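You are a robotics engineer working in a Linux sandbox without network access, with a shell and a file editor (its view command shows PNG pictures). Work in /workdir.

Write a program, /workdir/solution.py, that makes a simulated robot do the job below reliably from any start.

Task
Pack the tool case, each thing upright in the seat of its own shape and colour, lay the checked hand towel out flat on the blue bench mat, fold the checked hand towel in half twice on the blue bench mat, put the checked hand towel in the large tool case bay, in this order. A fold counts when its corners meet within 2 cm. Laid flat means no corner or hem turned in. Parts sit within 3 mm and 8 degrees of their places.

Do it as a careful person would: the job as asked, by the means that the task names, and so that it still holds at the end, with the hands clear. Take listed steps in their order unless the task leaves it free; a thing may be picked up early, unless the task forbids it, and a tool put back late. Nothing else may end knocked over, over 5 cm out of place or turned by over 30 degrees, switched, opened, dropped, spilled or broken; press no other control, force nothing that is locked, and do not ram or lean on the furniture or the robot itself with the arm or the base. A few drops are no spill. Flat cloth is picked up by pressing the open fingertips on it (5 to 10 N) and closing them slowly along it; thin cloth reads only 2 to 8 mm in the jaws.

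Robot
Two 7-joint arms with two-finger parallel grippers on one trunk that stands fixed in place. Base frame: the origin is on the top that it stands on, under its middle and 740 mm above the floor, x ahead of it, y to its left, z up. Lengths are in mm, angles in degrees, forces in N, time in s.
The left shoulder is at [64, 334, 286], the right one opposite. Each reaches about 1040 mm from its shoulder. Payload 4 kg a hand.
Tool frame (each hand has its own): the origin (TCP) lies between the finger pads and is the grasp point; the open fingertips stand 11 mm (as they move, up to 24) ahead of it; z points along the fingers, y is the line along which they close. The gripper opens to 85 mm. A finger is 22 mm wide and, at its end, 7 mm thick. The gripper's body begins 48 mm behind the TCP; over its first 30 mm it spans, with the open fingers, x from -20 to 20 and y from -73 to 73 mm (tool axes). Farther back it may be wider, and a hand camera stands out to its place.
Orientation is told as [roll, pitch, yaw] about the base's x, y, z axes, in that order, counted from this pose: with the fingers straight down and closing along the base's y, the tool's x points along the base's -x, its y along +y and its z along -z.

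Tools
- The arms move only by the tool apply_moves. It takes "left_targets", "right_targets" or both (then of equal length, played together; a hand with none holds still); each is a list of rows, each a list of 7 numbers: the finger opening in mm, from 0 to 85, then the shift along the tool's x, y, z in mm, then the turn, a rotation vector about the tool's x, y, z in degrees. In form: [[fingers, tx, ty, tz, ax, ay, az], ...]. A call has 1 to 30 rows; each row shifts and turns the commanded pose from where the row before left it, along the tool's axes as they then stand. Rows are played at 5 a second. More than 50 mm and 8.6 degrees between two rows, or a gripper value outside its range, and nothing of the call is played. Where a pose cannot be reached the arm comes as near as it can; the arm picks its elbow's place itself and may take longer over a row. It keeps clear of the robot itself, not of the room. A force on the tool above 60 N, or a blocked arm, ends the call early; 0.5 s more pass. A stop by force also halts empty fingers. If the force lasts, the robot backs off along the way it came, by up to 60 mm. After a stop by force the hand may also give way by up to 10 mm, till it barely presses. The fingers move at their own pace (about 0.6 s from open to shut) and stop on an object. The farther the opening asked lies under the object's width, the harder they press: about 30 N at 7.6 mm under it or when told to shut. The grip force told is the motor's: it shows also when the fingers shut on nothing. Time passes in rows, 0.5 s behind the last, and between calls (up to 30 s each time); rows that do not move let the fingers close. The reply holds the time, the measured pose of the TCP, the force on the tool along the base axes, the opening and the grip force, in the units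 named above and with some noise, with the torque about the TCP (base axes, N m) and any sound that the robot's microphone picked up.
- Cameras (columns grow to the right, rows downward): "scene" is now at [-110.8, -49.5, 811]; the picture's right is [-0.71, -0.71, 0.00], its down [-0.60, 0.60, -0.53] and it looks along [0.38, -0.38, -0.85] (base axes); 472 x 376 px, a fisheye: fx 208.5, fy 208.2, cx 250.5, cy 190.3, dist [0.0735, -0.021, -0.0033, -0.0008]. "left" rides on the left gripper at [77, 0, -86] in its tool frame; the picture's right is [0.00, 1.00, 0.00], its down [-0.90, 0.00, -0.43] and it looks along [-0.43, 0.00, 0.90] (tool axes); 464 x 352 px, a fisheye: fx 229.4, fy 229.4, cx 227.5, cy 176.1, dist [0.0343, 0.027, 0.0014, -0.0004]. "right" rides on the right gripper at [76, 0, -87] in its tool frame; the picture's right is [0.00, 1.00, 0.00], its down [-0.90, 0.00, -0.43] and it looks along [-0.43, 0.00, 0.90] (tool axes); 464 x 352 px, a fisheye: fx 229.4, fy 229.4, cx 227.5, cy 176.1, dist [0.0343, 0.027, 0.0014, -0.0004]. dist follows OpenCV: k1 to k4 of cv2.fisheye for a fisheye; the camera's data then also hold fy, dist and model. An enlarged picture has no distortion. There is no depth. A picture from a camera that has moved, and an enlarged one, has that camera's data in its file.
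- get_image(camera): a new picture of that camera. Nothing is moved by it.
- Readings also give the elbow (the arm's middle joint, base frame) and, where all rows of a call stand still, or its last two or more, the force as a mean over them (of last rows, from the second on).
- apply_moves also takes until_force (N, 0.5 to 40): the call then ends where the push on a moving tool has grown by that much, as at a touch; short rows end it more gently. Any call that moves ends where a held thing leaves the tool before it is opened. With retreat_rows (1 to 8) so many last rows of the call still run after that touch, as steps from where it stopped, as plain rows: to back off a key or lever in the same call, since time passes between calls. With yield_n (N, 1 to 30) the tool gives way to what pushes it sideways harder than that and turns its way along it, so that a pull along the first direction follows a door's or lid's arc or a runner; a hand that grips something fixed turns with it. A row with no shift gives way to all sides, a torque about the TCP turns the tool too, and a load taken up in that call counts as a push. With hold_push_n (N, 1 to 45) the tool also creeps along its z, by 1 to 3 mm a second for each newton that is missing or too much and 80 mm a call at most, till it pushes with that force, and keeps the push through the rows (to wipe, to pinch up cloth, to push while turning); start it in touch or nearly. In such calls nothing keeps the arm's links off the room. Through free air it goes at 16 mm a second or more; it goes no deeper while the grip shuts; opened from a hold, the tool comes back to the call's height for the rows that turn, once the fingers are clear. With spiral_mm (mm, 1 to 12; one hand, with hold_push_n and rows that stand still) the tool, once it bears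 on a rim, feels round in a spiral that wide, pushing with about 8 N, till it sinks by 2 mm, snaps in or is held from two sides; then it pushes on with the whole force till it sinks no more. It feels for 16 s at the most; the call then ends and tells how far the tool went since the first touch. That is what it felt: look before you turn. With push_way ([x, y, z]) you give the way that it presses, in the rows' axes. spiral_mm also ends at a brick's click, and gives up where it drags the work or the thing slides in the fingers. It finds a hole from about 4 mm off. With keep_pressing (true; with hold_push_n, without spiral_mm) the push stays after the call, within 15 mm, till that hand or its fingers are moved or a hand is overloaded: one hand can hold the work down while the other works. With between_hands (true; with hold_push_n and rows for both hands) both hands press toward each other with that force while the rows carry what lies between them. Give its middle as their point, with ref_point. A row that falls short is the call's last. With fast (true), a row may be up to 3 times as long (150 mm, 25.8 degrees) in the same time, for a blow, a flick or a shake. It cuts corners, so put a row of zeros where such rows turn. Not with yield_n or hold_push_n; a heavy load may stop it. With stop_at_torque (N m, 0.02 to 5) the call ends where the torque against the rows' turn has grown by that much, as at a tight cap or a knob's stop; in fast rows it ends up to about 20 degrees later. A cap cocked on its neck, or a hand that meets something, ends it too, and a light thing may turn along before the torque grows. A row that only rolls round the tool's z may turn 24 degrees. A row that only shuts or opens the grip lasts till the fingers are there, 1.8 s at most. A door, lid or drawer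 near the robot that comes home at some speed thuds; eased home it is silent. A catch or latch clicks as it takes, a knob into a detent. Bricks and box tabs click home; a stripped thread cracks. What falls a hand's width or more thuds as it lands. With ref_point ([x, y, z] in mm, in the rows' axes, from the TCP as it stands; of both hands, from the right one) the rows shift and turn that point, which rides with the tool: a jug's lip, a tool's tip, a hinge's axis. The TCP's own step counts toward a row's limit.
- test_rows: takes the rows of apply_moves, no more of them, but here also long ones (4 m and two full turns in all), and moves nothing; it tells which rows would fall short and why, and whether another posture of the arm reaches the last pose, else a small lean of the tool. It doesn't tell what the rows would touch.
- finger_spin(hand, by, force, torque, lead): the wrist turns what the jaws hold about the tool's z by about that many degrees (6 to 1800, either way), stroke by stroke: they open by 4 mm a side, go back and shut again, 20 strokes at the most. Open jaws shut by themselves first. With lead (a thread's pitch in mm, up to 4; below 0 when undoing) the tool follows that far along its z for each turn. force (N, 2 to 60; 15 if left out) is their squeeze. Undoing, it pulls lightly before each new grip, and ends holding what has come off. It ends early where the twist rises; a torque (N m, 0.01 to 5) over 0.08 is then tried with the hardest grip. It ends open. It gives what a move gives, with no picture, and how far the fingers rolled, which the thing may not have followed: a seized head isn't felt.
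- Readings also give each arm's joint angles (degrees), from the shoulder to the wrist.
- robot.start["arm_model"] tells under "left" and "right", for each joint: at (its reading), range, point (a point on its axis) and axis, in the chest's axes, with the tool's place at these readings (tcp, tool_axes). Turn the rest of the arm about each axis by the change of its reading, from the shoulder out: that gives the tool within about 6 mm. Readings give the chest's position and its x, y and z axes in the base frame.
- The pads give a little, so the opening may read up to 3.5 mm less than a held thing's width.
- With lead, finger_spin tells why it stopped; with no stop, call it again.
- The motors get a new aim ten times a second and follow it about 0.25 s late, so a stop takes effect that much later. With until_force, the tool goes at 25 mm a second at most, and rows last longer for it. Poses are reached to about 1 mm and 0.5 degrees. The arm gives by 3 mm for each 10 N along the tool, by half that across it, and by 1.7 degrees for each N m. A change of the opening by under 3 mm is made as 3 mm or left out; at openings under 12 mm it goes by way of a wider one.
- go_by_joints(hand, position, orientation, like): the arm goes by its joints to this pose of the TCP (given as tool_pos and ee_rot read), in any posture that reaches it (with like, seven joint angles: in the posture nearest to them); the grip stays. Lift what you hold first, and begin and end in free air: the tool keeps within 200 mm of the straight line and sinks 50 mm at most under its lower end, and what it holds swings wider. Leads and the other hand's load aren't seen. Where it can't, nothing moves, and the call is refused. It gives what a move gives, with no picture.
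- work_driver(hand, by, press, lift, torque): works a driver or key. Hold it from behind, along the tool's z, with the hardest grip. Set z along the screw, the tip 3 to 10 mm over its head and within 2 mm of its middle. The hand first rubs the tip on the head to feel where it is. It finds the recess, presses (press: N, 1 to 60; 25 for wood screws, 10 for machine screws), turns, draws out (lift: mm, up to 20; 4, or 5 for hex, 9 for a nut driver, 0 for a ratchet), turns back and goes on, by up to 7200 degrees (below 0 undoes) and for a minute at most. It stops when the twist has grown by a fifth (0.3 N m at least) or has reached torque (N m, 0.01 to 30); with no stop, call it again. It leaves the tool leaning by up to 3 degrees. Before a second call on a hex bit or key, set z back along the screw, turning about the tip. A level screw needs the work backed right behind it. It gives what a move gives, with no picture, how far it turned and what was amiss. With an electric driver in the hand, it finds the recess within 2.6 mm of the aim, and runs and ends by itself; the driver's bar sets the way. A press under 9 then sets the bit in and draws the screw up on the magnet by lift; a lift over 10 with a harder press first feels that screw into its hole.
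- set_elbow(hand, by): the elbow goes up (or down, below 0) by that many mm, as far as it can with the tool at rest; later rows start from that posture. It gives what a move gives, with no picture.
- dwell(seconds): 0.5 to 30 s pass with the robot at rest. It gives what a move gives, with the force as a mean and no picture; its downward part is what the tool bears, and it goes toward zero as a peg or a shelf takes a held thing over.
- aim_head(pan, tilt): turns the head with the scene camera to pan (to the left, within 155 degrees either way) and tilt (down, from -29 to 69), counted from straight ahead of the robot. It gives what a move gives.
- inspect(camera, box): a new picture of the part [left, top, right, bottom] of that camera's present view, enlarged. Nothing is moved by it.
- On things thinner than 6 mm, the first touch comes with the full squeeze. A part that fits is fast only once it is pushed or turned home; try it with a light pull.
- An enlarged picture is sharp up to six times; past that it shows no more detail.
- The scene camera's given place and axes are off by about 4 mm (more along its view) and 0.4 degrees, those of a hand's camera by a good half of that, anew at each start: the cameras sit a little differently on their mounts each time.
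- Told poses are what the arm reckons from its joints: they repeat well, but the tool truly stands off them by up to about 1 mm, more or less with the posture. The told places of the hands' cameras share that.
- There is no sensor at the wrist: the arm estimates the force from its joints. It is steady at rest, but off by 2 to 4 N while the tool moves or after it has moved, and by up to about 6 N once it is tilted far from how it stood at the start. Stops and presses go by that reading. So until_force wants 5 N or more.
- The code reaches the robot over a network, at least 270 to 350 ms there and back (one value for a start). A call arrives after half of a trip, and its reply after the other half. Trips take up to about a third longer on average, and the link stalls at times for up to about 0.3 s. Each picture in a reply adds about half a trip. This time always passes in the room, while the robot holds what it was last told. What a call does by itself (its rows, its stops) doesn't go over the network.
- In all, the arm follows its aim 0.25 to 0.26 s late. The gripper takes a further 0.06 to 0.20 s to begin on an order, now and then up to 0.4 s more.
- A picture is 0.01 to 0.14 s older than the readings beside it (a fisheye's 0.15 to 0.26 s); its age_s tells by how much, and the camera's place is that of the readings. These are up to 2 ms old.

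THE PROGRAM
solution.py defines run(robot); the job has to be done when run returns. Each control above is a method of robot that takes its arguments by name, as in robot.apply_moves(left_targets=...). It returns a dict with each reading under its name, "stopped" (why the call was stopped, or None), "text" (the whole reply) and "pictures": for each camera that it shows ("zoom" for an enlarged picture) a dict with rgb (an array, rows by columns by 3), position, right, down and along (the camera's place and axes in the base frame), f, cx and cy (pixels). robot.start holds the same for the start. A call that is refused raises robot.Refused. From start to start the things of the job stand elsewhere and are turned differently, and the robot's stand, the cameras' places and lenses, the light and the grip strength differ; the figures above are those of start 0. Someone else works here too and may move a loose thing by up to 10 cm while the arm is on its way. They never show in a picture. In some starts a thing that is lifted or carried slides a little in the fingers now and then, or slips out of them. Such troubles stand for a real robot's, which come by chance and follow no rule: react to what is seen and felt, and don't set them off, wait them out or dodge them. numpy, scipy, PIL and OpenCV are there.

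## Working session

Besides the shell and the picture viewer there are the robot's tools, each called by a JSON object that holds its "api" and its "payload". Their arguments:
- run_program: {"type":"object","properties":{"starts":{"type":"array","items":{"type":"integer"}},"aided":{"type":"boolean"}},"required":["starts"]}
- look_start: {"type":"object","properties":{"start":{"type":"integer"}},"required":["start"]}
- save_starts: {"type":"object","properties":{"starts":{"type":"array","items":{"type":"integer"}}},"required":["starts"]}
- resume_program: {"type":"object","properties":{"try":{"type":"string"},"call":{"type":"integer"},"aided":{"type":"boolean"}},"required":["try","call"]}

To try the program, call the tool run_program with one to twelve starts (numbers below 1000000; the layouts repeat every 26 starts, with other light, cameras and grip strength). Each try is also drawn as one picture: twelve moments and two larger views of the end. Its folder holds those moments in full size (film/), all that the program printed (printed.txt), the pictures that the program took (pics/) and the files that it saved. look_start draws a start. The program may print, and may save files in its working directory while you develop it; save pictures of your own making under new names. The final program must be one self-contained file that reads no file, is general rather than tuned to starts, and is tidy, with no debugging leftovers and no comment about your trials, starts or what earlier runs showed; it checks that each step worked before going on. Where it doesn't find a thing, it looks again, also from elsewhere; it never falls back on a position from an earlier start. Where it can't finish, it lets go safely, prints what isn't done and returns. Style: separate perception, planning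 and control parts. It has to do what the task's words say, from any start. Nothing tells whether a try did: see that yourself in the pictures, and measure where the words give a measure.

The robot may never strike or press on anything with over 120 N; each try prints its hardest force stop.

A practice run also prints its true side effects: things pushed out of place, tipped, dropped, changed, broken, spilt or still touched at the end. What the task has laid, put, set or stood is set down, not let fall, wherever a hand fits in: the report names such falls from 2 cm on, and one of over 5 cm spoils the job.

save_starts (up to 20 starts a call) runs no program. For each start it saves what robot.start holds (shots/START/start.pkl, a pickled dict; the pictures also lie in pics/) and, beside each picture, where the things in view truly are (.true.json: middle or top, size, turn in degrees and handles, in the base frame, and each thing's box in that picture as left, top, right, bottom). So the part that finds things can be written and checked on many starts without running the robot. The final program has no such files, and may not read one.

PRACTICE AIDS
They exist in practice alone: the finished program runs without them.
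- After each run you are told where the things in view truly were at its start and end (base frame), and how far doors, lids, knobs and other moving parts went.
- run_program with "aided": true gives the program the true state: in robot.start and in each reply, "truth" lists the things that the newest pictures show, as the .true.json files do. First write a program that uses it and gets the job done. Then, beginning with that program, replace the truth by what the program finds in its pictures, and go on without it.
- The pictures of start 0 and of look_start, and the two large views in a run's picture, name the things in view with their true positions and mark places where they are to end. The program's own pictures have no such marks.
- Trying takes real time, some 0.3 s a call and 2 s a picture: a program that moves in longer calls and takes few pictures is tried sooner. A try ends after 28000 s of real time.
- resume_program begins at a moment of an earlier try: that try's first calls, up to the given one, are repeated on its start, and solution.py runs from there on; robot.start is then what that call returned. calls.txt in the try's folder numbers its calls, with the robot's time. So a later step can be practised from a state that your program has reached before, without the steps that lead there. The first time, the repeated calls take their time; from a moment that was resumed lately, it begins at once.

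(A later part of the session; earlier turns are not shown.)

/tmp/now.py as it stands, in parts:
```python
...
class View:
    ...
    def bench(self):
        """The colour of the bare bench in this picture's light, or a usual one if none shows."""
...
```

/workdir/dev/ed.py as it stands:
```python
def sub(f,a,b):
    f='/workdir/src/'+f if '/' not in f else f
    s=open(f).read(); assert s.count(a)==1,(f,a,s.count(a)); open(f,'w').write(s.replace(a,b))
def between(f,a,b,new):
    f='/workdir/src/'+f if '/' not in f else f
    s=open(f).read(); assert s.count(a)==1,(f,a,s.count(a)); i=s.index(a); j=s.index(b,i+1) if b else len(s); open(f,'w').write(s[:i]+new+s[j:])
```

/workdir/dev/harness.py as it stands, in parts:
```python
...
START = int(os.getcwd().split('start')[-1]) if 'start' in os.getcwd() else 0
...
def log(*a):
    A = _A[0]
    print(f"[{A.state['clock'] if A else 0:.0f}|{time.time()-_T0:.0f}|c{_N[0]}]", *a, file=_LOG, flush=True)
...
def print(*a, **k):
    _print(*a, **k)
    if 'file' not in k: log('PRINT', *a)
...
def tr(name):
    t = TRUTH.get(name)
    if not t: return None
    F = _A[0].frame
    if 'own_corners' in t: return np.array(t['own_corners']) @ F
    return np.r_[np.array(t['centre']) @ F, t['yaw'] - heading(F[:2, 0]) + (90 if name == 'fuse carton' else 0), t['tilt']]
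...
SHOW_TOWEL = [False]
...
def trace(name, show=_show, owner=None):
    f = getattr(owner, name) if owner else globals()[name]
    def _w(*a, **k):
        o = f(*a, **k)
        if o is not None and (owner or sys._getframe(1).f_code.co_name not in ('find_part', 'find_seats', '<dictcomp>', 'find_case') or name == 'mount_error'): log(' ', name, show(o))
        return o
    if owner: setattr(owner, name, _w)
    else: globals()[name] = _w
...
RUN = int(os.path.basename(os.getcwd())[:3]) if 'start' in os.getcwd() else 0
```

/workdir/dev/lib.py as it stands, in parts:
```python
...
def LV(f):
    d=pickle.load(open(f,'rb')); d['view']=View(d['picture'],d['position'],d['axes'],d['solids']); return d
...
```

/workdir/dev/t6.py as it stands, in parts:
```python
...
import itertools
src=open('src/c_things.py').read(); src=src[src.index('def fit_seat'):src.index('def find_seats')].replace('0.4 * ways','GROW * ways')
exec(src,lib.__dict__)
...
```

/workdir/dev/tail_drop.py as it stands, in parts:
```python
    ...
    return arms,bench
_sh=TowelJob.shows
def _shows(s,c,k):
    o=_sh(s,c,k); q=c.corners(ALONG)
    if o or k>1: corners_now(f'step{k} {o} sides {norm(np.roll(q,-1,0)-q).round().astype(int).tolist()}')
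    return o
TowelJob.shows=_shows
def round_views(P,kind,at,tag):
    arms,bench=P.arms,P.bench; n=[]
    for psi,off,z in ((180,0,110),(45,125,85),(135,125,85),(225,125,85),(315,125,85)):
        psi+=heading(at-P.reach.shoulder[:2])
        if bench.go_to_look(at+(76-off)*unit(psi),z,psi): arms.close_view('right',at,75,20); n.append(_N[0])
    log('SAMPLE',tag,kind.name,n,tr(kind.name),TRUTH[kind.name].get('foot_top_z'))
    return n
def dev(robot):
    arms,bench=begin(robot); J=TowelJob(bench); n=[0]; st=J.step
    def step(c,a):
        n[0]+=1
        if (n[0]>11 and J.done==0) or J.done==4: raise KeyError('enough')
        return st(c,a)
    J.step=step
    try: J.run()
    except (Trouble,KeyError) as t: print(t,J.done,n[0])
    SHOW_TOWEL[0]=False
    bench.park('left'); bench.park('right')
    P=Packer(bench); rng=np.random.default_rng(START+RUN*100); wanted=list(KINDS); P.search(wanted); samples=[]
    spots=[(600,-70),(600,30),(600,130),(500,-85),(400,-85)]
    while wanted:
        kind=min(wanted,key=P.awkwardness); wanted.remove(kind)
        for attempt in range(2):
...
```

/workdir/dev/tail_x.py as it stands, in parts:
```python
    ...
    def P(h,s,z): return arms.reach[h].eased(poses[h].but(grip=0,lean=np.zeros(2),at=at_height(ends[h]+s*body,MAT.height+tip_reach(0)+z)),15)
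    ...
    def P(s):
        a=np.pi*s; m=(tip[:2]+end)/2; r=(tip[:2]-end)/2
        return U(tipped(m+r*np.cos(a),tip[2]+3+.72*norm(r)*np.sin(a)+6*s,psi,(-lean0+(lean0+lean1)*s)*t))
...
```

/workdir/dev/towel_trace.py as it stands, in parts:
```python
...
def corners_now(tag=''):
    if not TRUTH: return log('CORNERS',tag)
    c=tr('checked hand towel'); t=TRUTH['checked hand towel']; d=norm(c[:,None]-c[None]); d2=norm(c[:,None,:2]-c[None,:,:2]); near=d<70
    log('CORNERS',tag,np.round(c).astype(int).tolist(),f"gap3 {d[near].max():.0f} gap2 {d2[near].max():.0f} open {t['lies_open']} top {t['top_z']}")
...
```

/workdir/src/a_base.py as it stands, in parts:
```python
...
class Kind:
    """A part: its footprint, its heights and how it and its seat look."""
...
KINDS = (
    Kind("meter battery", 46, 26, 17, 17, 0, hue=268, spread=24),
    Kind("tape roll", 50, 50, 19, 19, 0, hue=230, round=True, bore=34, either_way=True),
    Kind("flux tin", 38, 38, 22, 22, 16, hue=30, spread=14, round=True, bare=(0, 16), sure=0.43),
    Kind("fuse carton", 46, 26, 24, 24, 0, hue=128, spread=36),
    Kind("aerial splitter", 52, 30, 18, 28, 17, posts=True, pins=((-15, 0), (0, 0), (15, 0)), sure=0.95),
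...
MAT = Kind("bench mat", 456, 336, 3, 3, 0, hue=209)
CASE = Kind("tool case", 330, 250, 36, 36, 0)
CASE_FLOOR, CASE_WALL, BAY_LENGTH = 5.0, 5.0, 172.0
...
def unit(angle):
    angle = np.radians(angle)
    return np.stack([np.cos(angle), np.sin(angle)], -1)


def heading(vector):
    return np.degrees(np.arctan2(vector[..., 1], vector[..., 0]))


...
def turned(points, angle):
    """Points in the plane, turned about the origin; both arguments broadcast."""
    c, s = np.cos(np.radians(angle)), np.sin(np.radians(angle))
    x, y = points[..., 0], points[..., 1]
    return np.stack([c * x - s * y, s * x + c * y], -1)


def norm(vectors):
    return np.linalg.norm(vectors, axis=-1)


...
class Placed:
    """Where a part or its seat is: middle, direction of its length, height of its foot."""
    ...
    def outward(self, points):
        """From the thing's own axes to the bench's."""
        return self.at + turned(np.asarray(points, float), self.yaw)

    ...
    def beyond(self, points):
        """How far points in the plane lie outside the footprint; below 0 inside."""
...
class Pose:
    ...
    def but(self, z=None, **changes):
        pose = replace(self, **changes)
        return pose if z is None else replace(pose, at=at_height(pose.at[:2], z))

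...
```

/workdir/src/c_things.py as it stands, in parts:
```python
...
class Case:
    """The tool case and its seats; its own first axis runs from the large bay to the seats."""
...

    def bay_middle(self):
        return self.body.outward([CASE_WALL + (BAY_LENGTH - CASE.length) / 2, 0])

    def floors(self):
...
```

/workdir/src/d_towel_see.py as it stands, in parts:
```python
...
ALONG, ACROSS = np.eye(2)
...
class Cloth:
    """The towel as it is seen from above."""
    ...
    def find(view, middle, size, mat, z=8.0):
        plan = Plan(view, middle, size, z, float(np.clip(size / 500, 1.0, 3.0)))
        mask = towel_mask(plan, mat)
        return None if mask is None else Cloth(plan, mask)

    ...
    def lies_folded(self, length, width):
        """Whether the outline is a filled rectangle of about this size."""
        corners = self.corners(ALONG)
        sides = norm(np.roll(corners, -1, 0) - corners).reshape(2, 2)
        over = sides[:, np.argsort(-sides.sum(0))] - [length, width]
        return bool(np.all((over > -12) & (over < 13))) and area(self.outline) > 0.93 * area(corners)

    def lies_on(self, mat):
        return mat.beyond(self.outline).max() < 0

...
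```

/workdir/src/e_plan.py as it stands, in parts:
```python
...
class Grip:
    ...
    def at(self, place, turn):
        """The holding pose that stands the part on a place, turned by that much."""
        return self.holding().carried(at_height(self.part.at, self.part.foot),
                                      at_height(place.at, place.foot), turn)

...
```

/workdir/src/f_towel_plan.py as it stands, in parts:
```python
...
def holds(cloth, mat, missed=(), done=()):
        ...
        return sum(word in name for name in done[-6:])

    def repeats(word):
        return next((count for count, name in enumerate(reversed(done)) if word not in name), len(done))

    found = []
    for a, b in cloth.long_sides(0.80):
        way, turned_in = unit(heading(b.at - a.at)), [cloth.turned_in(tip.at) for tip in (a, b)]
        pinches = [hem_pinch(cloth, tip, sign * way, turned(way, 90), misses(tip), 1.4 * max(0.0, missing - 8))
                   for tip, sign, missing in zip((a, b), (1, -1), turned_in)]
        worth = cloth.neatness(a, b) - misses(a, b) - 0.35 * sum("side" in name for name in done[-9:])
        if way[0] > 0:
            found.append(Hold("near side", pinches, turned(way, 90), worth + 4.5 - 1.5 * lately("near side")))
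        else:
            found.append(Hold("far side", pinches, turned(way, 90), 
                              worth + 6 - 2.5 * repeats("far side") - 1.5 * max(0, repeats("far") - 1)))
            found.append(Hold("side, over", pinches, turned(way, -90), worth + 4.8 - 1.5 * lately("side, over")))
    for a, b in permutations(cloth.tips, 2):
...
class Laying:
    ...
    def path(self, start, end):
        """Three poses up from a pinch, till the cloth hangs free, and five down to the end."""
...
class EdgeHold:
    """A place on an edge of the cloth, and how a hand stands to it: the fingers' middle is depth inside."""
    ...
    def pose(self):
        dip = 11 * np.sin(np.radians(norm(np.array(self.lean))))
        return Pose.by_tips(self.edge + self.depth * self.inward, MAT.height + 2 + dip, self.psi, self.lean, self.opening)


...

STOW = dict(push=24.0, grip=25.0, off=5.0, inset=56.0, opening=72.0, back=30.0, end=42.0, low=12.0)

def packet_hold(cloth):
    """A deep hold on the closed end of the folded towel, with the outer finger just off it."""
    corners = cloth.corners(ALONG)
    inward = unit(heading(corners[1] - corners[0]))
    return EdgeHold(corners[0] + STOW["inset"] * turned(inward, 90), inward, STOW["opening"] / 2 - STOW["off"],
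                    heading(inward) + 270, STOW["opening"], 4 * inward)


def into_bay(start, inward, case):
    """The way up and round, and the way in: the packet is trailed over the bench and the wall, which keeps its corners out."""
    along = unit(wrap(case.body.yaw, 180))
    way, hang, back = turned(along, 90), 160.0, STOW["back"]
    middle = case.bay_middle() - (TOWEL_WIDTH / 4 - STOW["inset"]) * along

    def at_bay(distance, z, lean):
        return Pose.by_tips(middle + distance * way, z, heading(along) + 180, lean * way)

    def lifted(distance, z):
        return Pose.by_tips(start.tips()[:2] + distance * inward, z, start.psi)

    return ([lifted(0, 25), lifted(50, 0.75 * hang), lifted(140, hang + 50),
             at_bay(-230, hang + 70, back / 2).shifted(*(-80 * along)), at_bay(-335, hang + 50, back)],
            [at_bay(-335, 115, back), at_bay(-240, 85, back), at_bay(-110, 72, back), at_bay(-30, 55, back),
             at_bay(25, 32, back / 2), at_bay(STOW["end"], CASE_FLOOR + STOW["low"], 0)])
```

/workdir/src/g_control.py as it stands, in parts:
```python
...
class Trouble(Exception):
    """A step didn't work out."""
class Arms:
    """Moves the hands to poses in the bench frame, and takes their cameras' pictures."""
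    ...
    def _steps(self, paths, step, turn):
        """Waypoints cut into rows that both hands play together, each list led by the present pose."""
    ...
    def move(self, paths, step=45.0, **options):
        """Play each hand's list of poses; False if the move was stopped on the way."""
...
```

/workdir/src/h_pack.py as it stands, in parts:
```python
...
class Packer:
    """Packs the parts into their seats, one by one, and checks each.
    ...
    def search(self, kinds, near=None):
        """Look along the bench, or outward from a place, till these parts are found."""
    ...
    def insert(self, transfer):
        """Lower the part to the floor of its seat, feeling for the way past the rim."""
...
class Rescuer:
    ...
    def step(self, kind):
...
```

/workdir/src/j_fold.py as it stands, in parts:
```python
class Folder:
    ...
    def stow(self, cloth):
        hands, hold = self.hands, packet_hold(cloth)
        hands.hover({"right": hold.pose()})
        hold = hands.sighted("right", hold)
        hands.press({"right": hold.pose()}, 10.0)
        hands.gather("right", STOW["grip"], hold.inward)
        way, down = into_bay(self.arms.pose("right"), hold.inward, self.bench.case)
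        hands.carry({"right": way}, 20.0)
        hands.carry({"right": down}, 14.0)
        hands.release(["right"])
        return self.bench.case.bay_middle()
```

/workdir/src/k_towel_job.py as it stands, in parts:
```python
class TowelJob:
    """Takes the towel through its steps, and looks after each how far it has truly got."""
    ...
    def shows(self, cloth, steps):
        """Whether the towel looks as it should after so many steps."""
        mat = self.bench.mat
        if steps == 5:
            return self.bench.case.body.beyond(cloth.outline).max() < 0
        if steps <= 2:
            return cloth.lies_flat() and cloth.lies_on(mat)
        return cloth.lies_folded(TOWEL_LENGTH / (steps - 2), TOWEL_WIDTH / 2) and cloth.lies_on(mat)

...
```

```bash
cd /workdir && python3 - <<'E'
import sys; sys.path.insert(0,'dev')
from ed import *
f='f_towel_plan.py'
between(f,'STOW = dict(','def into_bay','''PACKET_INSET = 56.0  # from the corner of the folded towel to the hold that stows it


def packet_hold(cloth):
    """A deep hold on the closed end of the folded towel, with the outer finger just off it."""
    corners = cloth.corners(ALONG)
    inward = unit(heading(corners[1] - corners[0]))
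    return EdgeHold(corners[0] + PACKET_INSET * turned(inward, 90), inward, 31.0, heading(inward) + 270, 72.0, 4 * inward)


''')
sub(f,'160.0, STOW["back"]','160.0, 30.0'); sub(f,'STOW["inset"]','PACKET_INSET'); sub(f,'at_bay(STOW["end"], CASE_FLOOR + STOW["low"], 0)','at_bay(42, CASE_FLOOR + 12, 0)')
sub(f,'turned(way, 90), \n','turned(way, 90),\n')
sub('j_fold.py','STOW["grip"]','25.0')
f='d_towel_see.py'
sub(f,'(over < 13)','(over < 9)')
sub(f,'''    def lies_on(self, mat):''','''    def lies_in(self, bay):
        """Whether it lies within the bay's walls, and covers about a quarter of its full size."""
        return bay.beyond(self.outline).max() < CASE_WALL + 1 and 0.19 < self.spread < 0.30

    def lies_on(self, mat):''')
sub('k_towel_job.py','return self.bench.case.body.beyond(cloth.outline).max() < 0','return cloth.lies_in(self.bench.case.bay())')
sub('c_things.py','''    def bay_middle(self):
        return self.body.outward([CASE_WALL + (BAY_LENGTH - CASE.length) / 2, 0])
''','''    def bay(self):
        kind = Kind("bay", BAY_LENGTH, CASE.width - 2 * CASE_WALL, 0, 0, 0)
        return Placed(kind, self.body.outward([CASE_WALL + (BAY_LENGTH - CASE.length) / 2, 0]), self.body.yaw)
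''')
sub('j_fold.py','case.bay_middle()','case.bay().at'); sub('f_towel_plan.py','case.bay_middle()','case.bay().at')
E
python3 - <<'E'
s=open('/workdir/dev/tail_rescue.py').read()
head=s[:s.index('_rng=')]
open('/workdir/dev/tail_full.py','w').write(head+'''_sh=TowelJob.shows
def _shows(s,c,k):
    o=_sh(s,c,k); q=c.corners(ALONG)
    if o or k>1: corners_now(f'step{k} {o} sides {norm(np.roll(q,-1,0)-q).round().astype(int).tolist()}')
    return o
TowelJob.shows=_shows
_rng=np.random.default_rng(START+RUN*100); _go=Arms.go
DROPS=1; CAP=950
_drop=[KINDS[i] for i in _rng.permutation(8)[:DROPS]]
def _go2(s,paths,step=45.):
    if _N[0]>CAP: raise KeyError('cap')
    f=sys._getframe(1)
    if f.f_code.co_name=='take' and step==35.:
        t=f.f_locals['transfer']; k=t.grip.part.kind; P=f.f_locals['self']
        if k in _drop:
            _drop.remove(k)
            line=s._steps({'right':paths['right']+[t.pose().but(z=paths['right'][-1].at[2])]},35.,7.)['right'][1:]
            ok=[i for i,p in enumerate(line) if i>1 and (P.bench.case.body.beyond(p.at[:2])<25 or _rng.random()<.25)] or [len(line)-1]
            i=_rng.choice(ok); rows=line[:i]+[p.but(grip=min(85,t.grip.width+7)) for p in (line[i:]+[line[-1]]*3)[:3]]
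            s.move({'right':rows},45.); log('DROPPED',k.name,tr(k.name)); raise Trouble('dropped')
    return _go(s,paths,step)
Arms.go=_go2
_pr=Packer.run
def _prun(s):
    SHOW_TOWEL[0]=False; _pr(s); SHOW_TOWEL[0]=True; log('PACKED',len(s.packed),list(s.tries.values()))
Packer.run=_prun
trace('sits_in',lambda o:o)
''')
E
grep -n bay_middle src/*.py dev/*.py | head -3; dev/build.sh dev/tail_full.py && cp -r src old_src_118 && cd dev && python3 - <<'E'
from lib import *
case=Case(Placed(CASE,np.array([840,15.6])),{KINDS[0]:Placed(KINDS[0],np.array([950.,0]))}); mat=Placed(MAT,np.array([425,44.5]))
for r,s,c in((113,1,269),(113,11,427),(113,3,404),(113,4,269),(113,9,260),(116,10,641)):
    d=LV(f'/workdir/runs/{r}_start{s}/views/{c:04d}.pkl'); cl=Cloth.find(d['view'],case.bay().at,400,mat); print(round(case.bay().beyond(cl.outline).max(),1),round(cl.spread,3),cl.lies_in(case.bay()))
E
```

```text
2.6 0.24 True
-0.1 0.249 True
-10.0 0.243 True
-12.0 0.224 True
-10.1 0.233 True
-11.1 0.225 True
```

{"api": "run_program", "payload": {"starts": [200,201,202,203,204,205,206,207,208,209,210,211], "aided": true}}

```text
start 200: the program ran to its end; ended at 874 s after 484 calls; force stops 0; side effects: none; picture: runs/118_start200/film.png
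truly, at the start (base frame, mm): solder reel middle [144.0, -467.0, 15.0], turned 69.0 degrees; signal finder middle [316.0, -567.0, 17.0], turned 70.0 degrees; flux tin middle [210.0, -493.0, 11.0], turned -139.0 degrees; aerial splitter middle [532.0, -749.0, 14.0], turned 147.0 degrees; fuse carton middle [381.0, -638.0, 12.0], turned 40.0 degrees; tape roll middle [435.0, -717.0, 10.0], turned -55.0 degrees; meter battery middle [493.0, -798.0, 9.0], turned -108.0 degrees; power adaptor middle [591.0, -820.0, 23.0], turned 50.0 degrees; checked hand towel middle [649.0, -187.0, 21.0], its own corners [[639.0, -249.0, 1.0], [526.0, -161.0, 2.0], [628.0, -120.0, 40.0], [738.0, -275.0, 3.0]], 25% lying open; blue bench mat top [332.0, -269.0, 3.0], turned -45.0 degrees; large tool case bay top [552.0, -530.0, 5.0], turned -45.0 degrees; tool case middle [605.0, -583.0, 18.0], turned -45.0 degrees; lamp starter middle [-7.0, -78.0, 17.0], turned -45.0 degrees
truly, at the end (base frame, mm): solder reel middle [629.0, -739.0, 20.0], turned -172.0 degrees; signal finder middle [705.0, -576.0, 22.0], turned 135.0 degrees; flux tin middle [665.0, -705.0, 16.0], turned -34.0 degrees; aerial splitter middle [658.0, -614.0, 19.0], turned 135.0 degrees; fuse carton middle [757.0, -620.0, 17.0], turned -45.0 degrees; tape roll middle [705.0, -661.0, 15.0], turned -64.0 degrees; meter battery middle [623.0, -646.0, 14.0], turned -45.0 degrees; power adaptor middle [588.0, -684.0, 28.0], turned 136.0 degrees; checked hand towel middle [547.0, -534.0, 9.0], its own corners [[443.0, -546.0, 13.0], [436.0, -559.0, 8.0], [433.0, -554.0, 6.0], [434.0, -560.0, 6.0]], 25% lying open; blue bench mat top [332.0, -269.0, 3.0], turned -45.0 degrees; large tool case bay top [552.0, -530.0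, 5.0], turned -45.0 degrees; tool case middle [605.0, -583.0, 18.0], turned -45.0 degrees
tape roll: dropped
towel, to be laid flat: the fingers hold no cloth
The case is packed, and the folded towel lies in its bay.

start 201: the program ran to its end; ended at 1471 s after 954 calls; force stops 0; side effects: none; picture: runs/118_start201/film.png
truly, at the start (base frame, mm): solder reel middle [173.0, -479.0, 15.0], turned 142.0 degrees; signal finder middle [229.0, -514.0, 17.0], turned 47.0 degrees; flux tin middle [323.0, -554.0, 11.0], turned 145.0 degrees; aerial splitter middle [338.0, -642.0, 14.0], turned 43.0 degrees; fuse carton middle [378.0, -684.0, 12.0], turned 119.0 degrees; tape roll middle [440.0, -751.0, 10.0], turned 142.0 degrees; meter battery middle [530.0, -774.0, 9.0], turned 96.0 degrees; power adaptor middle [565.0, -856.0, 23.0], turned -152.0 degrees; checked hand towel middle [706.0, -243.0, 21.0], its own corners [[712.0, -314.0, 1.0], [575.0, -259.0, 2.0], [649.0, -197.0, 23.0], [806.0, -188.0, 1.0]], 25% lying open; blue bench mat top [332.0, -269.0, 3.0], turned -45.0 degrees; large tool case bay top [552.0, -530.0, 5.0], turned -45.0 degrees
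truly, at the end (base frame, mm): solder reel middle [631.0, -739.0, 20.0], turned -143.0 degrees; signal finder middle [174.0, -430.0, 17.0], turned 46.0 degrees; flux tin middle [663.0, -705.0, 16.0], turned 145.0 degrees; aerial splitter middle [659.0, -614.0, 19.0], turned -45.0 degrees; fuse carton middle [757.0, -620.0, 17.0], turned 135.0 degrees; tape roll middle [706.0, -660.0, 15.0], turned 142.0 degrees; meter battery middle [624.0, -646.0, 14.0], turned 135.0 degrees; power adaptor middle [589.0, -684.0, 28.0], turned 135.0 degrees; checked hand towel middle [336.0, -271.0, 6.0], its own corners [[127.0, -203.0, 4.0], [288.0, -38.0, 10.0], [561.0, -324.0, 4.0], [378.0, -483.0, 4.0]], 91% lying open; blue bench mat top [332.0, -269.0, 3.0], turned -45.0 degrees; large tool case bay top [552.0, -530.0, 5.0], turned -45.0 degrees
fuse carton: a move was stopped: stopped in row 6 (right hand): the held thing left the tool; the commanded pose is now the measured one
fuse carton: a move was stopped: stopped in row 15 (right hand): the held thing left the tool; the commanded pose is now the measured one
aerial splitter: dropped
aerial splitter: a move was stopped: stopped in row 4 (right hand): the held thing left the tool; the commanded pose is now the measured one
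signal finder: the fingers did not close on it as they should
signal finder: it is not to be seen
signal finder: it is not to be seen
signal finder: it is not to be seen
signal finder: it is not to be seen
signal finder: it is not to be seen
towel, to be laid flat: the fingers hold no cloth
towel, to be laid flat: the fingers hold no cloth
towel, to be laid flat: the fingers hold no cloth
"solution.py", line 2741, in _go2
    if _N[0]>CAP: raise KeyError('cap')
                  ^^^^^^^^^^^^^^^^^^^^^
KeyError: 'cap'

start 202: the program ran to its end; ended at 1780 s after 955 calls; force stops 0; side effects: none; picture: runs/118_start202/film.png
truly, at the start (base frame, mm): solder reel middle [242.0, -517.0, 15.0], turned 61.0 degrees; signal finder middle [181.0, -440.0, 17.0], turned 74.0 degrees; flux tin middle [304.0, -573.0, 11.0], turned -116.0 degrees; aerial splitter middle [365.0, -598.0, 14.0], turned -131.0 degrees; fuse carton middle [432.0, -664.0, 12.0], turned 125.0 degrees; tape roll middle [467.0, -737.0, 10.0], turned -60.0 degrees; meter battery middle [521.0, -777.0, 9.0], turned 37.0 degrees; power adaptor middle [575.0, -831.0, 23.0], turned 59.0 degrees; checked hand towel middle [663.0, -221.0, 17.0], its own corners [[668.0, -278.0, 1.0], [542.0, -229.0, 1.0], [585.0, -169.0, 6.0], [771.0, -147.0, -11.0]], 29% lying open; blue bench mat top [332.0, -269.0, 3.0], turned -45.0 degrees; large tool case bay top [552.0, -530.0, 5.0], turned -45.0 degrees; tool case middle [605.0, -583.0, 18.0], turned -45.0 degrees
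truly, at the end (base frame, mm): solder reel middle [630.0, -738.0, 20.0], turned 53.0 degrees; signal finder middle [704.0, -577.0, 22.0], turned -45.0 degrees; flux tin middle [665.0, -705.0, 16.0], turned -117.0 degrees; aerial splitter middle [660.0, -614.0, 19.0], turned -45.0 degrees; fuse carton middle [757.0, -620.0, 17.0], turned 135.0 degrees; tape roll middle [705.0, -661.0, 15.0], turned -60.0 degrees; meter battery middle [624.0, -646.0, 14.0], turned -45.0 degrees; power adaptor middle [588.0, -684.0, 28.0], turned 135.0 degrees; checked hand towel middle [207.0, -92.0, 17.0], its own corners [[221.0, -36.0, 14.0], [322.0, -167.0, 36.0], [231.0, -80.0, 8.0], [297.0, -110.0, 13.0]], 22% lying open; blue bench mat top [332.0, -269.0, 3.0], turned -45.0 degrees; large tool case bay top [551.0, -530.0, 5.0], turned -45.0 degrees
fuse carton: dropped
solder reel: the fingers did not close on it as they should
towel, to be laid flat: a move was stopped: stopped in row 4 (right hand): the held thing left the tool; the commanded pose is now the measured one
"solution.py", line 2741, in _go2
    if _N[0]>CAP: raise KeyError('cap')
                  ^^^^^^^^^^^^^^^^^^^^^
KeyError: 'cap'

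start 203: the program ran to its end; ended at 1053 s after 572 calls; force stops 0; side effects: none; picture: runs/118_start203/film.png
truly, at the start (base frame, mm): solder reel middle [195.0, -539.0, 15.0], turned 109.0 degrees; signal finder middle [165.0, -433.0, 17.0], turned -172.0 degrees; flux tin middle [310.0, -557.0, 11.0], turned -43.0 degrees; aerial splitter middle [254.0, -506.0, 14.0], turned 16.0 degrees; fuse carton middle [359.0, -654.0, 12.0], turned 69.0 degrees; tape roll middle [480.0, -743.0, 10.0], turned -41.0 degrees; meter battery middle [570.0, -773.0, 9.0], turned 134.0 degrees; power adaptor middle [550.0, -850.0, 23.0], turned -30.0 degrees; checked hand towel middle [712.0, -272.0, 23.0], its own corners [[687.0, -334.0, 2.0], [583.0, -238.0, 2.0], [693.0, -216.0, 24.0], [830.0, -296.0, 1.0]], 22% lying open; blue bench mat top [332.0, -269.0, 3.0], turned -45.0 degrees; large tool case bay top [552.0, -530.0, 5.0], turned -45.0 degrees; tool case middle [605.0, -583.0, 18.0], turned -45.0 degrees
truly, at the end (base frame, mm): solder reel middle [630.0, -740.0, 20.0], turned 58.0 degrees; signal finder middle [704.0, -576.0, 22.0], turned -45.0 degrees; flux tin middle [665.0, -704.0, 16.0], turned -44.0 degrees; aerial splitter middle [658.0, -615.0, 19.0], turned -45.0 degrees; fuse carton middle [756.0, -619.0, 17.0], turned 136.0 degrees; tape roll middle [706.0, -661.0, 15.0], turned -42.0 degrees; meter battery middle [623.0, -646.0, 14.0], turned 135.0 degrees; power adaptor middle [588.0, -684.0, 28.0], turned -45.0 degrees; checked hand towel middle [549.0, -530.0, 10.0], its own corners [[441.0, -553.0, 6.0], [441.0, -551.0, 7.0], [436.0, -546.0, 8.0], [441.0, -553.0, 9.0]], 25% lying open; blue bench mat top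 [332.0, -269.0, 3.0], turned -45.0 degrees; large tool case bay top [552.0, -530.0, 5.0], turned -45.0 degrees; tool case middle [605.0, -583.0, 18.0], turned -45.0 degrees
power adaptor: dropped
signal finder: it didn't go into its seat
The case is packed, and the folded towel lies in its bay.

start 204: the program ran to its end; ended at 1258 s after 698 calls; force stops 0; side effects: none; picture: runs/118_start204/film.png
truly, at the start (base frame, mm): solder reel middle [160.0, -375.0, 15.0], turned 119.0 degrees; signal finder middle [281.0, -532.0, 17.0], turned 45.0 degrees; flux tin middle [209.0, -469.0, 11.0], turned -24.0 degrees; aerial splitter middle [549.0, -761.0, 14.0], turned 53.0 degrees; fuse carton middle [368.0, -621.0, 12.0], turned -62.0 degrees; tape roll middle [466.0, -725.0, 10.0], turned -82.0 degrees; meter battery middle [503.0, -805.0, 9.0], turned 134.0 degrees; power adaptor middle [574.0, -825.0, 23.0], turned 52.0 degrees; checked hand towel middle [654.0, -186.0, 19.0], its own corners [[652.0, -258.0, 1.0], [518.0, -201.0, 2.0], [593.0, -143.0, 18.0], [767.0, -150.0, 1.0]], 28% lying open; blue bench mat top [332.0, -269.0, 3.0], turned -45.0 degrees; large tool case bay top [552.0, -530.0, 5.0], turned -45.0 degrees; tool case middle [605.0, -583.0, 18.0], turned -45.0 degrees
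truly, at the end (base frame, mm): solder reel middle [631.0, -740.0, 20.0], turned 180.0 degrees; signal finder middle [705.0, -575.0, 22.0], turned -45.0 degrees; flux tin middle [664.0, -704.0, 16.0], turned 66.0 degrees; aerial splitter middle [660.0, -615.0, 19.0], turned 135.0 degrees; fuse carton middle [758.0, -619.0, 17.0], turned -45.0 degrees; tape roll middle [705.0, -660.0, 15.0], turned -78.0 degrees; meter battery middle [625.0, -646.0, 14.0], turned -45.0 degrees; power adaptor middle [589.0, -684.0, 28.0], turned -45.0 degrees; checked hand towel middle [554.0, -526.0, 12.0], its own corners [[442.0, -541.0, 14.0], [447.0, -543.0, 11.0], [491.0, -502.0, 16.0], [443.0, -542.0, 15.0]], 23% lying open; blue bench mat top [332.0, -269.0, 3.0], turned -45.0 degrees; large tool case bay top [552.0, -530.0, 5.0], turned -45.0 degrees; tool case middle [605.0, -583.0, 18.0], turned -45.0 degrees
meter battery: dropped
tape roll: it didn't go into its seat
solder reel: it didn't go into its seat
power adaptor: the fingers did not close on it as they should
towel, to be laid flat: the fingers hold no cloth
The case is packed, and the folded towel lies in its bay.

start 205: the program ran to its end; ended at 987 s after 541 calls; force stops 0; side effects: none; picture: runs/118_start205/film.png
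truly, at the start (base frame, mm): solder reel middle [173.0, -417.0, 15.0], turned -93.0 degrees; signal finder middle [244.0, -508.0, 17.0], turned 17.0 degrees; flux tin middle [375.0, -582.0, 11.0], turned -139.0 degrees; aerial splitter middle [306.0, -613.0, 14.0], turned -160.0 degrees; fuse carton middle [439.0, -711.0, 12.0], turned 113.0 degrees; tape roll middle [470.0, -785.0, 10.0], turned 112.0 degrees; meter battery middle [538.0, -748.0, 9.0], turned 92.0 degrees; power adaptor middle [568.0, -824.0, 23.0], turned -154.0 degrees; checked hand towel middle [713.0, -187.0, 24.0], its own corners [[728.0, -272.0, 1.0], [586.0, -213.0, 2.0], [663.0, -126.0, 23.0], [730.0, -200.0, 45.0]], 23% lying open; blue bench mat top [332.0, -269.0, 3.0], turned -45.0 degrees; large tool case bay top [552.0, -530.0, 5.0], turned -45.0 degrees
truly, at the end (base frame, mm): solder reel middle [630.0, -740.0, 20.0], turned -47.0 degrees; signal finder middle [704.0, -576.0, 22.0], turned -45.0 degrees; flux tin middle [663.0, -705.0, 16.0], turned 176.0 degrees; aerial splitter middle [659.0, -615.0, 19.0], turned 135.0 degrees; fuse carton middle [756.0, -619.0, 17.0], turned 135.0 degrees; tape roll middle [705.0, -661.0, 15.0], turned 113.0 degrees; meter battery middle [624.0, -646.0, 14.0], turned 135.0 degrees; power adaptor middle [589.0, -685.0, 28.0], turned 135.0 degrees; checked hand towel middle [552.0, -528.0, 11.0], its own corners [[438.0, -542.0, 10.0], [441.0, -544.0, 12.0], [443.0, -547.0, 6.0], [443.0, -546.0, 8.0]], 24% lying open; blue bench mat top [332.0, -269.0, 3.0], turned -45.0 degrees; large tool case bay top [552.0, -530.0, 5.0], turned -45.0 degrees; tool case middle [605.0, -583.0, 18.0], turned -45.0 degrees
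meter battery: dropped
tape roll: it didn't go into its seat
aerial splitter: it didn't go into its seat
The case is packed, and the folded towel lies in its bay.

start 206: the program ran to its end; ended at 1808 s after 953 calls; force stops 0; side effects: none; picture: runs/118_start206/film.png
truly, at the start (base frame, mm): solder reel middle [168.0, -433.0, 15.0], turned 125.0 degrees; signal finder middle [229.0, -505.0, 17.0], turned 48.0 degrees; flux tin middle [384.0, -625.0, 11.0], turned 109.0 degrees; aerial splitter middle [281.0, -562.0, 14.0], turned -155.0 degrees; fuse carton middle [414.0, -677.0, 12.0], turned -45.0 degrees; tape roll middle [469.0, -718.0, 10.0], turned -26.0 degrees; meter battery middle [509.0, -791.0, 9.0], turned 55.0 degrees; power adaptor middle [564.0, -816.0, 23.0], turned 48.0 degrees; checked hand towel middle [687.0, -207.0, 21.0], its own corners [[694.0, -305.0, 1.0], [556.0, -215.0, 2.0], [624.0, -142.0, 8.0], [807.0, -172.0, 25.0]], 28% lying open; blue bench mat top [332.0, -269.0, 3.0], turned -45.0 degrees; large tool case bay top [552.0, -530.0, 5.0], turned -45.0 degrees; tool case middle [605.0, -583.0, 18.0], turned -45.0 degrees
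truly, at the end (base frame, mm): signal finder middle [705.0, -575.0, 22.0], turned -45.0 degrees; checked hand towel middle [333.0, -289.0, 7.0], its own corners [[407.0, -501.0, 7.0], [520.0, -349.0, 24.0], [292.0, -57.0, 8.0], [126.0, -237.0, 18.0]], 86% lying open; blue bench mat top [332.0, -269.0, 3.0], turned -45.0 degrees; large tool case bay top [552.0, -530.0, 5.0], turned -45.0 degrees; tool case middle [605.0, -583.0, 18.0], turned -45.0 degrees
power adaptor: dropped
power adaptor: a move was stopped: stopped in row 16 (right hand): the held thing left the tool; the commanded pose is now the measured one
towel, to be laid flat: a move was stopped: stopped in row 3 (left hand): the held thing left the tool; the commanded pose is now the measured one
towel, to be laid flat: the fingers hold no cloth
"solution.py", line 2741, in _go2
    if _N[0]>CAP: raise KeyError('cap')
                  ^^^^^^^^^^^^^^^^^^^^^
KeyError: 'cap'

start 207: the program ran to its end; ended at 976 s after 556 calls; force stops 0; side effects: none; picture: runs/118_start207/film.png
truly, at the start (base frame, mm): solder reel middle [220.0, -488.0, 15.0], turned -132.0 degrees; signal finder middle [256.0, -559.0, 17.0], turned 31.0 degrees; flux tin middle [337.0, -610.0, 11.0], turned 31.0 degrees; aerial splitter middle [138.0, -438.0, 14.0], turned 156.0 degrees; fuse carton middle [375.0, -679.0, 12.0], turned -178.0 degrees; tape roll middle [500.0, -723.0, 10.0], turned -36.0 degrees; meter battery middle [526.0, -784.0, 9.0], turned 32.0 degrees; power adaptor middle [582.0, -840.0, 23.0], turned -173.0 degrees; checked hand towel middle [665.0, -214.0, 18.0], its own corners [[652.0, -283.0, 1.0], [538.0, -198.0, 2.0], [654.0, -143.0, 4.0], [761.0, -262.0, 1.0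]], 30% lying open; blue bench mat top [332.0, -269.0, 3.0], turned -45.0 degrees; large tool case bay top [552.0, -530.0, 5.0], turned -45.0 degrees; tool case middle [605.0, -583.0, 18.0], turned -45.0 degrees
truly, at the end (base frame, mm): solder reel middle [631.0, -740.0, 20.0], turned 153.0 degrees; signal finder middle [705.0, -574.0, 22.0], turned -45.0 degrees; flux tin middle [665.0, -704.0, 16.0], turned 32.0 degrees; aerial splitter middle [659.0, -614.0, 19.0], turned -45.0 degrees; fuse carton middle [758.0, -619.0, 17.0], turned -45.0 degrees; tape roll middle [706.0, -660.0, 15.0], turned -51.0 degrees; meter battery middle [625.0, -646.0, 14.0], turned -45.0 degrees; power adaptor middle [589.0, -683.0, 28.0], turned 135.0 degrees; checked hand towel middle [540.0, -534.0, 10.0], its own corners [[423.0, -551.0, 8.0], [426.0, -550.0, 10.0], [427.0, -551.0, 13.0], [440.0, -546.0, 17.0]], 26% lying open; blue bench mat top [332.0, -269.0, 3.0], turned -45.0 degrees; large tool case bay top [552.0, -530.0, 5.0], turned -45.0 degrees; tool case middle [605.0, -583.0, 18.0], turned -45.0 degrees
fuse carton: dropped
towel, to be laid flat: the fingers hold no cloth
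towel, to be laid flat: the fingers hold no cloth
towel, to be laid flat: the fingers hold no cloth
The case is packed, and the folded towel lies in its bay.

start 208: the program ran to its end; ended at 914 s after 507 calls; force stops 0; side effects: none; picture: runs/118_start208/film.png
truly, at the start (base frame, mm): solder reel middle [179.0, -442.0, 15.0], turned -141.0 degrees; signal finder middle [254.0, -512.0, 17.0], turned 32.0 degrees; flux tin middle [318.0, -644.0, 11.0], turned -67.0 degrees; aerial splitter middle [394.0, -606.0, 14.0], turned -60.0 degrees; fuse carton middle [450.0, -669.0, 12.0], turned -24.0 degrees; tape roll middle [467.0, -747.0, 10.0], turned -41.0 degrees; meter battery middle [501.0, -810.0, 9.0], turned -27.0 degrees; power adaptor middle [587.0, -825.0, 23.0], turned 40.0 degrees; checked hand towel middle [729.0, -229.0, 20.0], its own corners [[720.0, -305.0, 1.0], [607.0, -207.0, 2.0], [681.0, -145.0, 23.0], [842.0, -226.0, 1.0]], 26% lying open; blue bench mat top [332.0, -269.0, 3.0], turned -45.0 degrees; large tool case bay top [552.0, -530.0, 5.0], turned -45.0 degrees; tool case middle [605.0, -583.0, 18.0], turned -45.0 degrees
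truly, at the end (base frame, mm): solder reel middle [631.0, -738.0, 20.0], turned -50.0 degrees; signal finder middle [705.0, -575.0, 22.0], turned -45.0 degrees; flux tin middle [664.0, -705.0, 16.0], turned -66.0 degrees; aerial splitter middle [659.0, -615.0, 19.0], turned -45.0 degrees; fuse carton middle [757.0, -619.0, 17.0], turned -45.0 degrees; tape roll middle [705.0, -660.0, 15.0], turned -41.0 degrees; meter battery middle [623.0, -646.0, 14.0], turned -45.0 degrees; power adaptor middle [588.0, -684.0, 28.0], turned -44.0 degrees; checked hand towel middle [551.0, -529.0, 11.0], its own corners [[437.0, -529.0, 8.0], [445.0, -570.0, 6.0], [441.0, -532.0, 18.0], [438.0, -536.0, 9.0]], 26% lying open; blue bench mat top [332.0, -269.0, 3.0], turned -45.0 degrees; large tool case bay top [552.0, -530.0, 5.0], turned -45.0 degrees; tool case middle [605.0, -583.0, 18.0], turned -45.0 degrees
signal finder: dropped
towel, to be laid flat: the fingers hold no cloth
towel, to be laid flat: the fingers hold no cloth
The case is packed, and the folded towel lies in its bay.

start 209: the program ran to its end; ended at 1002 s after 548 calls; force stops 0; side effects: none; picture: runs/118_start209/film.png
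truly, at the start (base frame, mm): solder reel middle [183.0, -431.0, 15.0], turned -160.0 degrees; signal finder middle [272.0, -546.0, 17.0], turned 46.0 degrees; flux tin middle [234.0, -493.0, 11.0], turned 138.0 degrees; aerial splitter middle [393.0, -630.0, 14.0], turned 12.0 degrees; fuse carton middle [331.0, -584.0, 12.0], turned 70.0 degrees; tape roll middle [453.0, -687.0, 10.0], turned -71.0 degrees; meter battery middle [506.0, -786.0, 9.0], turned 42.0 degrees; power adaptor middle [582.0, -822.0, 23.0], turned 143.0 degrees; checked hand towel middle [736.0, -272.0, 18.0], its own corners [[732.0, -341.0, 1.0], [607.0, -272.0, 2.0], [673.0, -214.0, 22.0], [891.0, -256.0, 25.0]], 31% lying open; blue bench mat top [332.0, -269.0, 3.0], turned -45.0 degrees; large tool case bay top [552.0, -530.0, 5.0], turned -45.0 degrees; tool case middle [605.0, -583.0, 18.0], turned -45.0 degrees
truly, at the end (base frame, mm): solder reel middle [630.0, -740.0, 20.0], turned -89.0 degrees; signal finder middle [704.0, -576.0, 22.0], turned 135.0 degrees; flux tin middle [664.0, -705.0, 16.0], turned -87.0 degrees; aerial splitter middle [658.0, -614.0, 19.0], turned -45.0 degrees; fuse carton middle [757.0, -620.0, 17.0], turned -45.0 degrees; tape roll middle [705.0, -661.0, 15.0], turned -72.0 degrees; meter battery middle [623.0, -646.0, 14.0], turned -45.0 degrees; power adaptor middle [588.0, -684.0, 28.0], turned 135.0 degrees; checked hand towel middle [550.0, -527.0, 9.0], its own corners [[436.0, -539.0, 9.0], [437.0, -546.0, 6.0], [444.0, -547.0, 24.0], [442.0, -547.0, 12.0]], 26% lying open; blue bench mat top [332.0, -269.0, 3.0], turned -45.0 degrees; large tool case bay top [551.0, -530.0, 5.0], turned -45.0 degrees; tool case middle [604.0, -583.0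, 18.0], turned -45.0 degrees
aerial splitter: it doesn't sit in its seat
solder reel: dropped
The case is packed, and the folded towel lies in its bay.

start 210: the program ran to its end; ended at 884 s after 497 calls; force stops 0; side effects: none; picture: runs/118_start210/film.png
truly, at the start (base frame, mm): solder reel middle [227.0, -470.0, 15.0], turned -146.0 degrees; signal finder middle [272.0, -550.0, 17.0], turned 72.0 degrees; flux tin middle [182.0, -400.0, 11.0], turned -103.0 degrees; aerial splitter middle [335.0, -629.0, 14.0], turned -76.0 degrees; fuse carton middle [445.0, -650.0, 12.0], turned -127.0 degrees; tape roll middle [431.0, -732.0, 10.0], turned -99.0 degrees; meter battery middle [526.0, -777.0, 9.0], turned -133.0 degrees; power adaptor middle [566.0, -833.0, 23.0], turned -47.0 degrees; checked hand towel middle [669.0, -272.0, 19.0], its own corners [[649.0, -323.0, 1.0], [561.0, -227.0, 2.0], [594.0, -211.0, 1.0], [771.0, -286.0, 1.0]], 21% lying open; blue bench mat top [332.0, -269.0, 3.0], turned -45.0 degrees; large tool case bay top [552.0, -530.0, 5.0], turned -45.0 degrees; tool case middle [605.0, -583.0, 18.0], turned -45.0 degrees
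truly, at the end (base frame, mm): solder reel middle [632.0, -739.0, 20.0], turned 124.0 degrees; signal finder middle [706.0, -575.0, 22.0], turned 135.0 degrees; flux tin middle [665.0, -704.0, 16.0], turned -14.0 degrees; aerial splitter middle [659.0, -615.0, 19.0], turned -44.0 degrees; fuse carton middle [758.0, -619.0, 17.0], turned -45.0 degrees; tape roll middle [706.0, -660.0, 15.0], turned -98.0 degrees; meter battery middle [625.0, -645.0, 14.0], turned -45.0 degrees; power adaptor middle [588.0, -684.0, 28.0], turned -45.0 degrees; checked hand towel middle [553.0, -527.0, 9.0], its own corners [[439.0, -537.0, 9.0], [440.0, -537.0, 11.0], [439.0, -543.0, 6.0], [442.0, -540.0, 8.0]], 26% lying open; blue bench mat top [332.0, -269.0, 3.0], turned -45.0 degrees; large tool case bay top [552.0, -530.0, 5.0], turned -45.0 degrees; tool case middle [605.0, -583.0, 18.0], turned -45.0 degrees
fuse carton: the fingers did not close on it as they should
power adaptor: dropped
The case is packed, and the folded towel lies in its bay.

start 211: the program ran to its end; ended at 1137 s after 620 calls; force stops 0; side effects: none; picture: runs/118_start211/film.png
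truly, at the start (base frame, mm): solder reel middle [172.0, -413.0, 15.0], turned -13.0 degrees; signal finder middle [259.0, -521.0, 17.0], turned 127.0 degrees; flux tin middle [305.0, -597.0, 11.0], turned 53.0 degrees; aerial splitter middle [379.0, -615.0, 14.0], turned -105.0 degrees; fuse carton middle [410.0, -684.0, 12.0], turned -62.0 degrees; tape roll middle [449.0, -745.0, 10.0], turned -56.0 degrees; meter battery middle [540.0, -761.0, 9.0], turned 41.0 degrees; power adaptor middle [590.0, -827.0, 23.0], turned 50.0 degrees; checked hand towel middle [703.0, -239.0, 23.0], its own corners [[706.0, -314.0, 1.0], [574.0, -245.0, 2.0], [639.0, -192.0, 8.0], [803.0, -220.0, 1.0]], 23% lying open; blue bench mat top [332.0, -269.0, 3.0], turned -45.0 degrees; large tool case bay top [552.0, -530.0, 5.0], turned -45.0 degrees; tool case middle [605.0, -583.0, 18.0], turned -45.0 degrees
truly, at the end (base frame, mm): solder reel middle [630.0, -739.0, 20.0], turned 32.0 degrees; signal finder middle [705.0, -575.0, 22.0], turned 135.0 degrees; flux tin middle [665.0, -705.0, 16.0], turned 30.0 degrees; aerial splitter middle [659.0, -614.0, 19.0], turned -45.0 degrees; fuse carton middle [757.0, -619.0, 17.0], turned -45.0 degrees; tape roll middle [704.0, -661.0, 15.0], turned -56.0 degrees; meter battery middle [624.0, -646.0, 14.0], turned -45.0 degrees; power adaptor middle [590.0, -685.0, 28.0], turned 135.0 degrees; checked hand towel middle [553.0, -523.0, 11.0], its own corners [[439.0, -537.0, 6.0], [448.0, -528.0, 6.0], [440.0, -536.0, 24.0], [441.0, -534.0, 7.0]], 25% lying open; blue bench mat top [332.0, -269.0, 3.0], turned -45.0 degrees; large tool case bay top [552.0, -530.0, 5.0], turned -45.0 degrees; tool case middle [605.0, -583.0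, 18.0], turned -45.0 degrees
flux tin: the fingers did not close on it as they should
fuse carton: dropped
towel, to be laid flat: the fingers hold no cloth
towel, to be laid flat: the fingers hold no cloth
The case is packed, and the folded towel lies in its bay.
```

```bash
cd /workdir; tail -qn1 runs/118_start*/log.txt | tr '\n' ' '; echo; cat > dev/sum.py <<'E'
import sys,glob,re
for d in sorted(glob.glob(f'/workdir/runs/{sys.argv[1]}_*'),key=lambda d:int(d.split('start')[1])):
    o=[]
    for l in open(d+'/log.txt'):
        c=re.search(r'\|c(\d+)\]',l); c=c[1] if c else ''
        if 'PACKED' in l: o.append(f'P{l.split("PACKED ")[1][0]}@{c}')
        elif m:=re.search(r'  plan (near side|far side|side, over|near hem|far hem|diagonal|corner|heap|peel)',l): o.append({'near side':'N','far side':'F','side, over':'O','near hem':'h','far hem':'H','diagonal':'d','corner':'c','heap':'*','peel':'p'}[m[1]])
        elif '  slide' in l: o.append('S')
        elif 'PRINT towel' in l: o.append('!' if 'no cloth' in l else '?')
        elif m:=re.search(r'CORNERS step(\d) (\w)\w+ sides (\[.*?\])(.*gap3 (\d+) gap2 (\d+))?',l):
            if m[1] in '345': o.append(f" [{m[1]}{m[2]}{m[3].replace(' ','') if m[1]!='3' else ''} g{m[5]}/{m[6]}@{c}] ")
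            else: o.append(f'({m[1]}{m[2]})')
    print(d.split('start')[1],''.join(o))
E
python3 dev/sum.py 118
```

```text
[874|1045|c484] end, cpu 19.906617172 [1470|1214|c954] end, cpu 94.729718528 [1779|2696|c955] end, cpu 28.054937869 [1053|1092|c572] end, cpu 39.549553863 [1258|1279|c698] end, cpu 36.211257288 [986|1070|c541] end, cpu 29.636070964 [1808|2070|c953] end, cpu 36.042160922 [976|1110|c556] end, cpu 18.19769158 [914|1073|c507] end, cpu 18.953836771 [1002|1099|c548] end, cpu 27.695201485 [883|967|c497] end, cpu 24.713832126 [1136|1212|c620] end, cpu 26.311689154 
200 P8@261cd!cHhFS(1T)(2T) [3T g3/1@443]  [4T[205,139,201,136] g17/17@466]  [5T[136,196,136,193] g18/17@484] 
201 P7@834c!cdh!hF!F
202 P8@303*********cchHS(1T)(2T) [3T g6/4@654]  [4F[206,140,200,137] g19/19@679]  [3F g19/19@679] **?***********c
203 P8@386cdhFS(1T)(2T) [3T g3/3@531]  [4T[202,144,201,135] g14/14@554]  [5T[146,191,130,180] g9/9@572] 
204 P8@420c!cdhFSNFSO(1T)(2T) [3T g26/16@658]  [4T[198,140,202,139] g30/24@680]  [5T[135,192,139,164] g63/63@698] 
205 P8@339ccdhFS(1T)(2T) [3T g2/2@500]  [4T[200,141,201,135] g8/8@523]  [5T[148,195,133,164] g8/7@541] 
206 P8@326cdhF?NFS(1T)(2T) [3T g6/6@513]  [4F[200,145,200,135] g13/12@536]  [3F g13/12@536] pHhFS(1T)(2T) [3T g6/6@671]  [4F[200,145,202,137] g11/11@694]  [3F g11/11@694] pHhHS(1T)(2T) [3T g8/4@830]  [4F[200,147,201,134] g45/44@853]  [3F g45/44@853] pdhF!N
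207 P8@256ccH!h!cdh!HhFS(1T)(2T) [3T g6/4@515]  [4T[205,140,201,139] g23/23@538]  [5T[134,196,131,193] g20/18@556] 
208 P8@241cdh!hF!FOHS(1T)(2T) [3T g9/4@466]  [4T[202,140,201,139] g16/15@489]  [5T[150,188,136,203] g42/42@507] 
209 P8@285cdhNFSOFS(1T)(2T) [3T g11/3@508]  [4T[202,140,200,137] g18/12@530]  [5T[144,191,130,191] g19/11@548] 
210 P8@312cdhFS(1T)(2T) [3T g6/3@456]  [4T[201,142,202,138] g12/12@479]  [5T[144,201,138,193] g8/6@497] 
211 P8@299cdhF!N!FNFSOFS(1T)(2T) [3T g15/5@579]  [4T[202,140,199,135] g63/58@602]  [5T[135,193,136,178] g21/13@620] 
```

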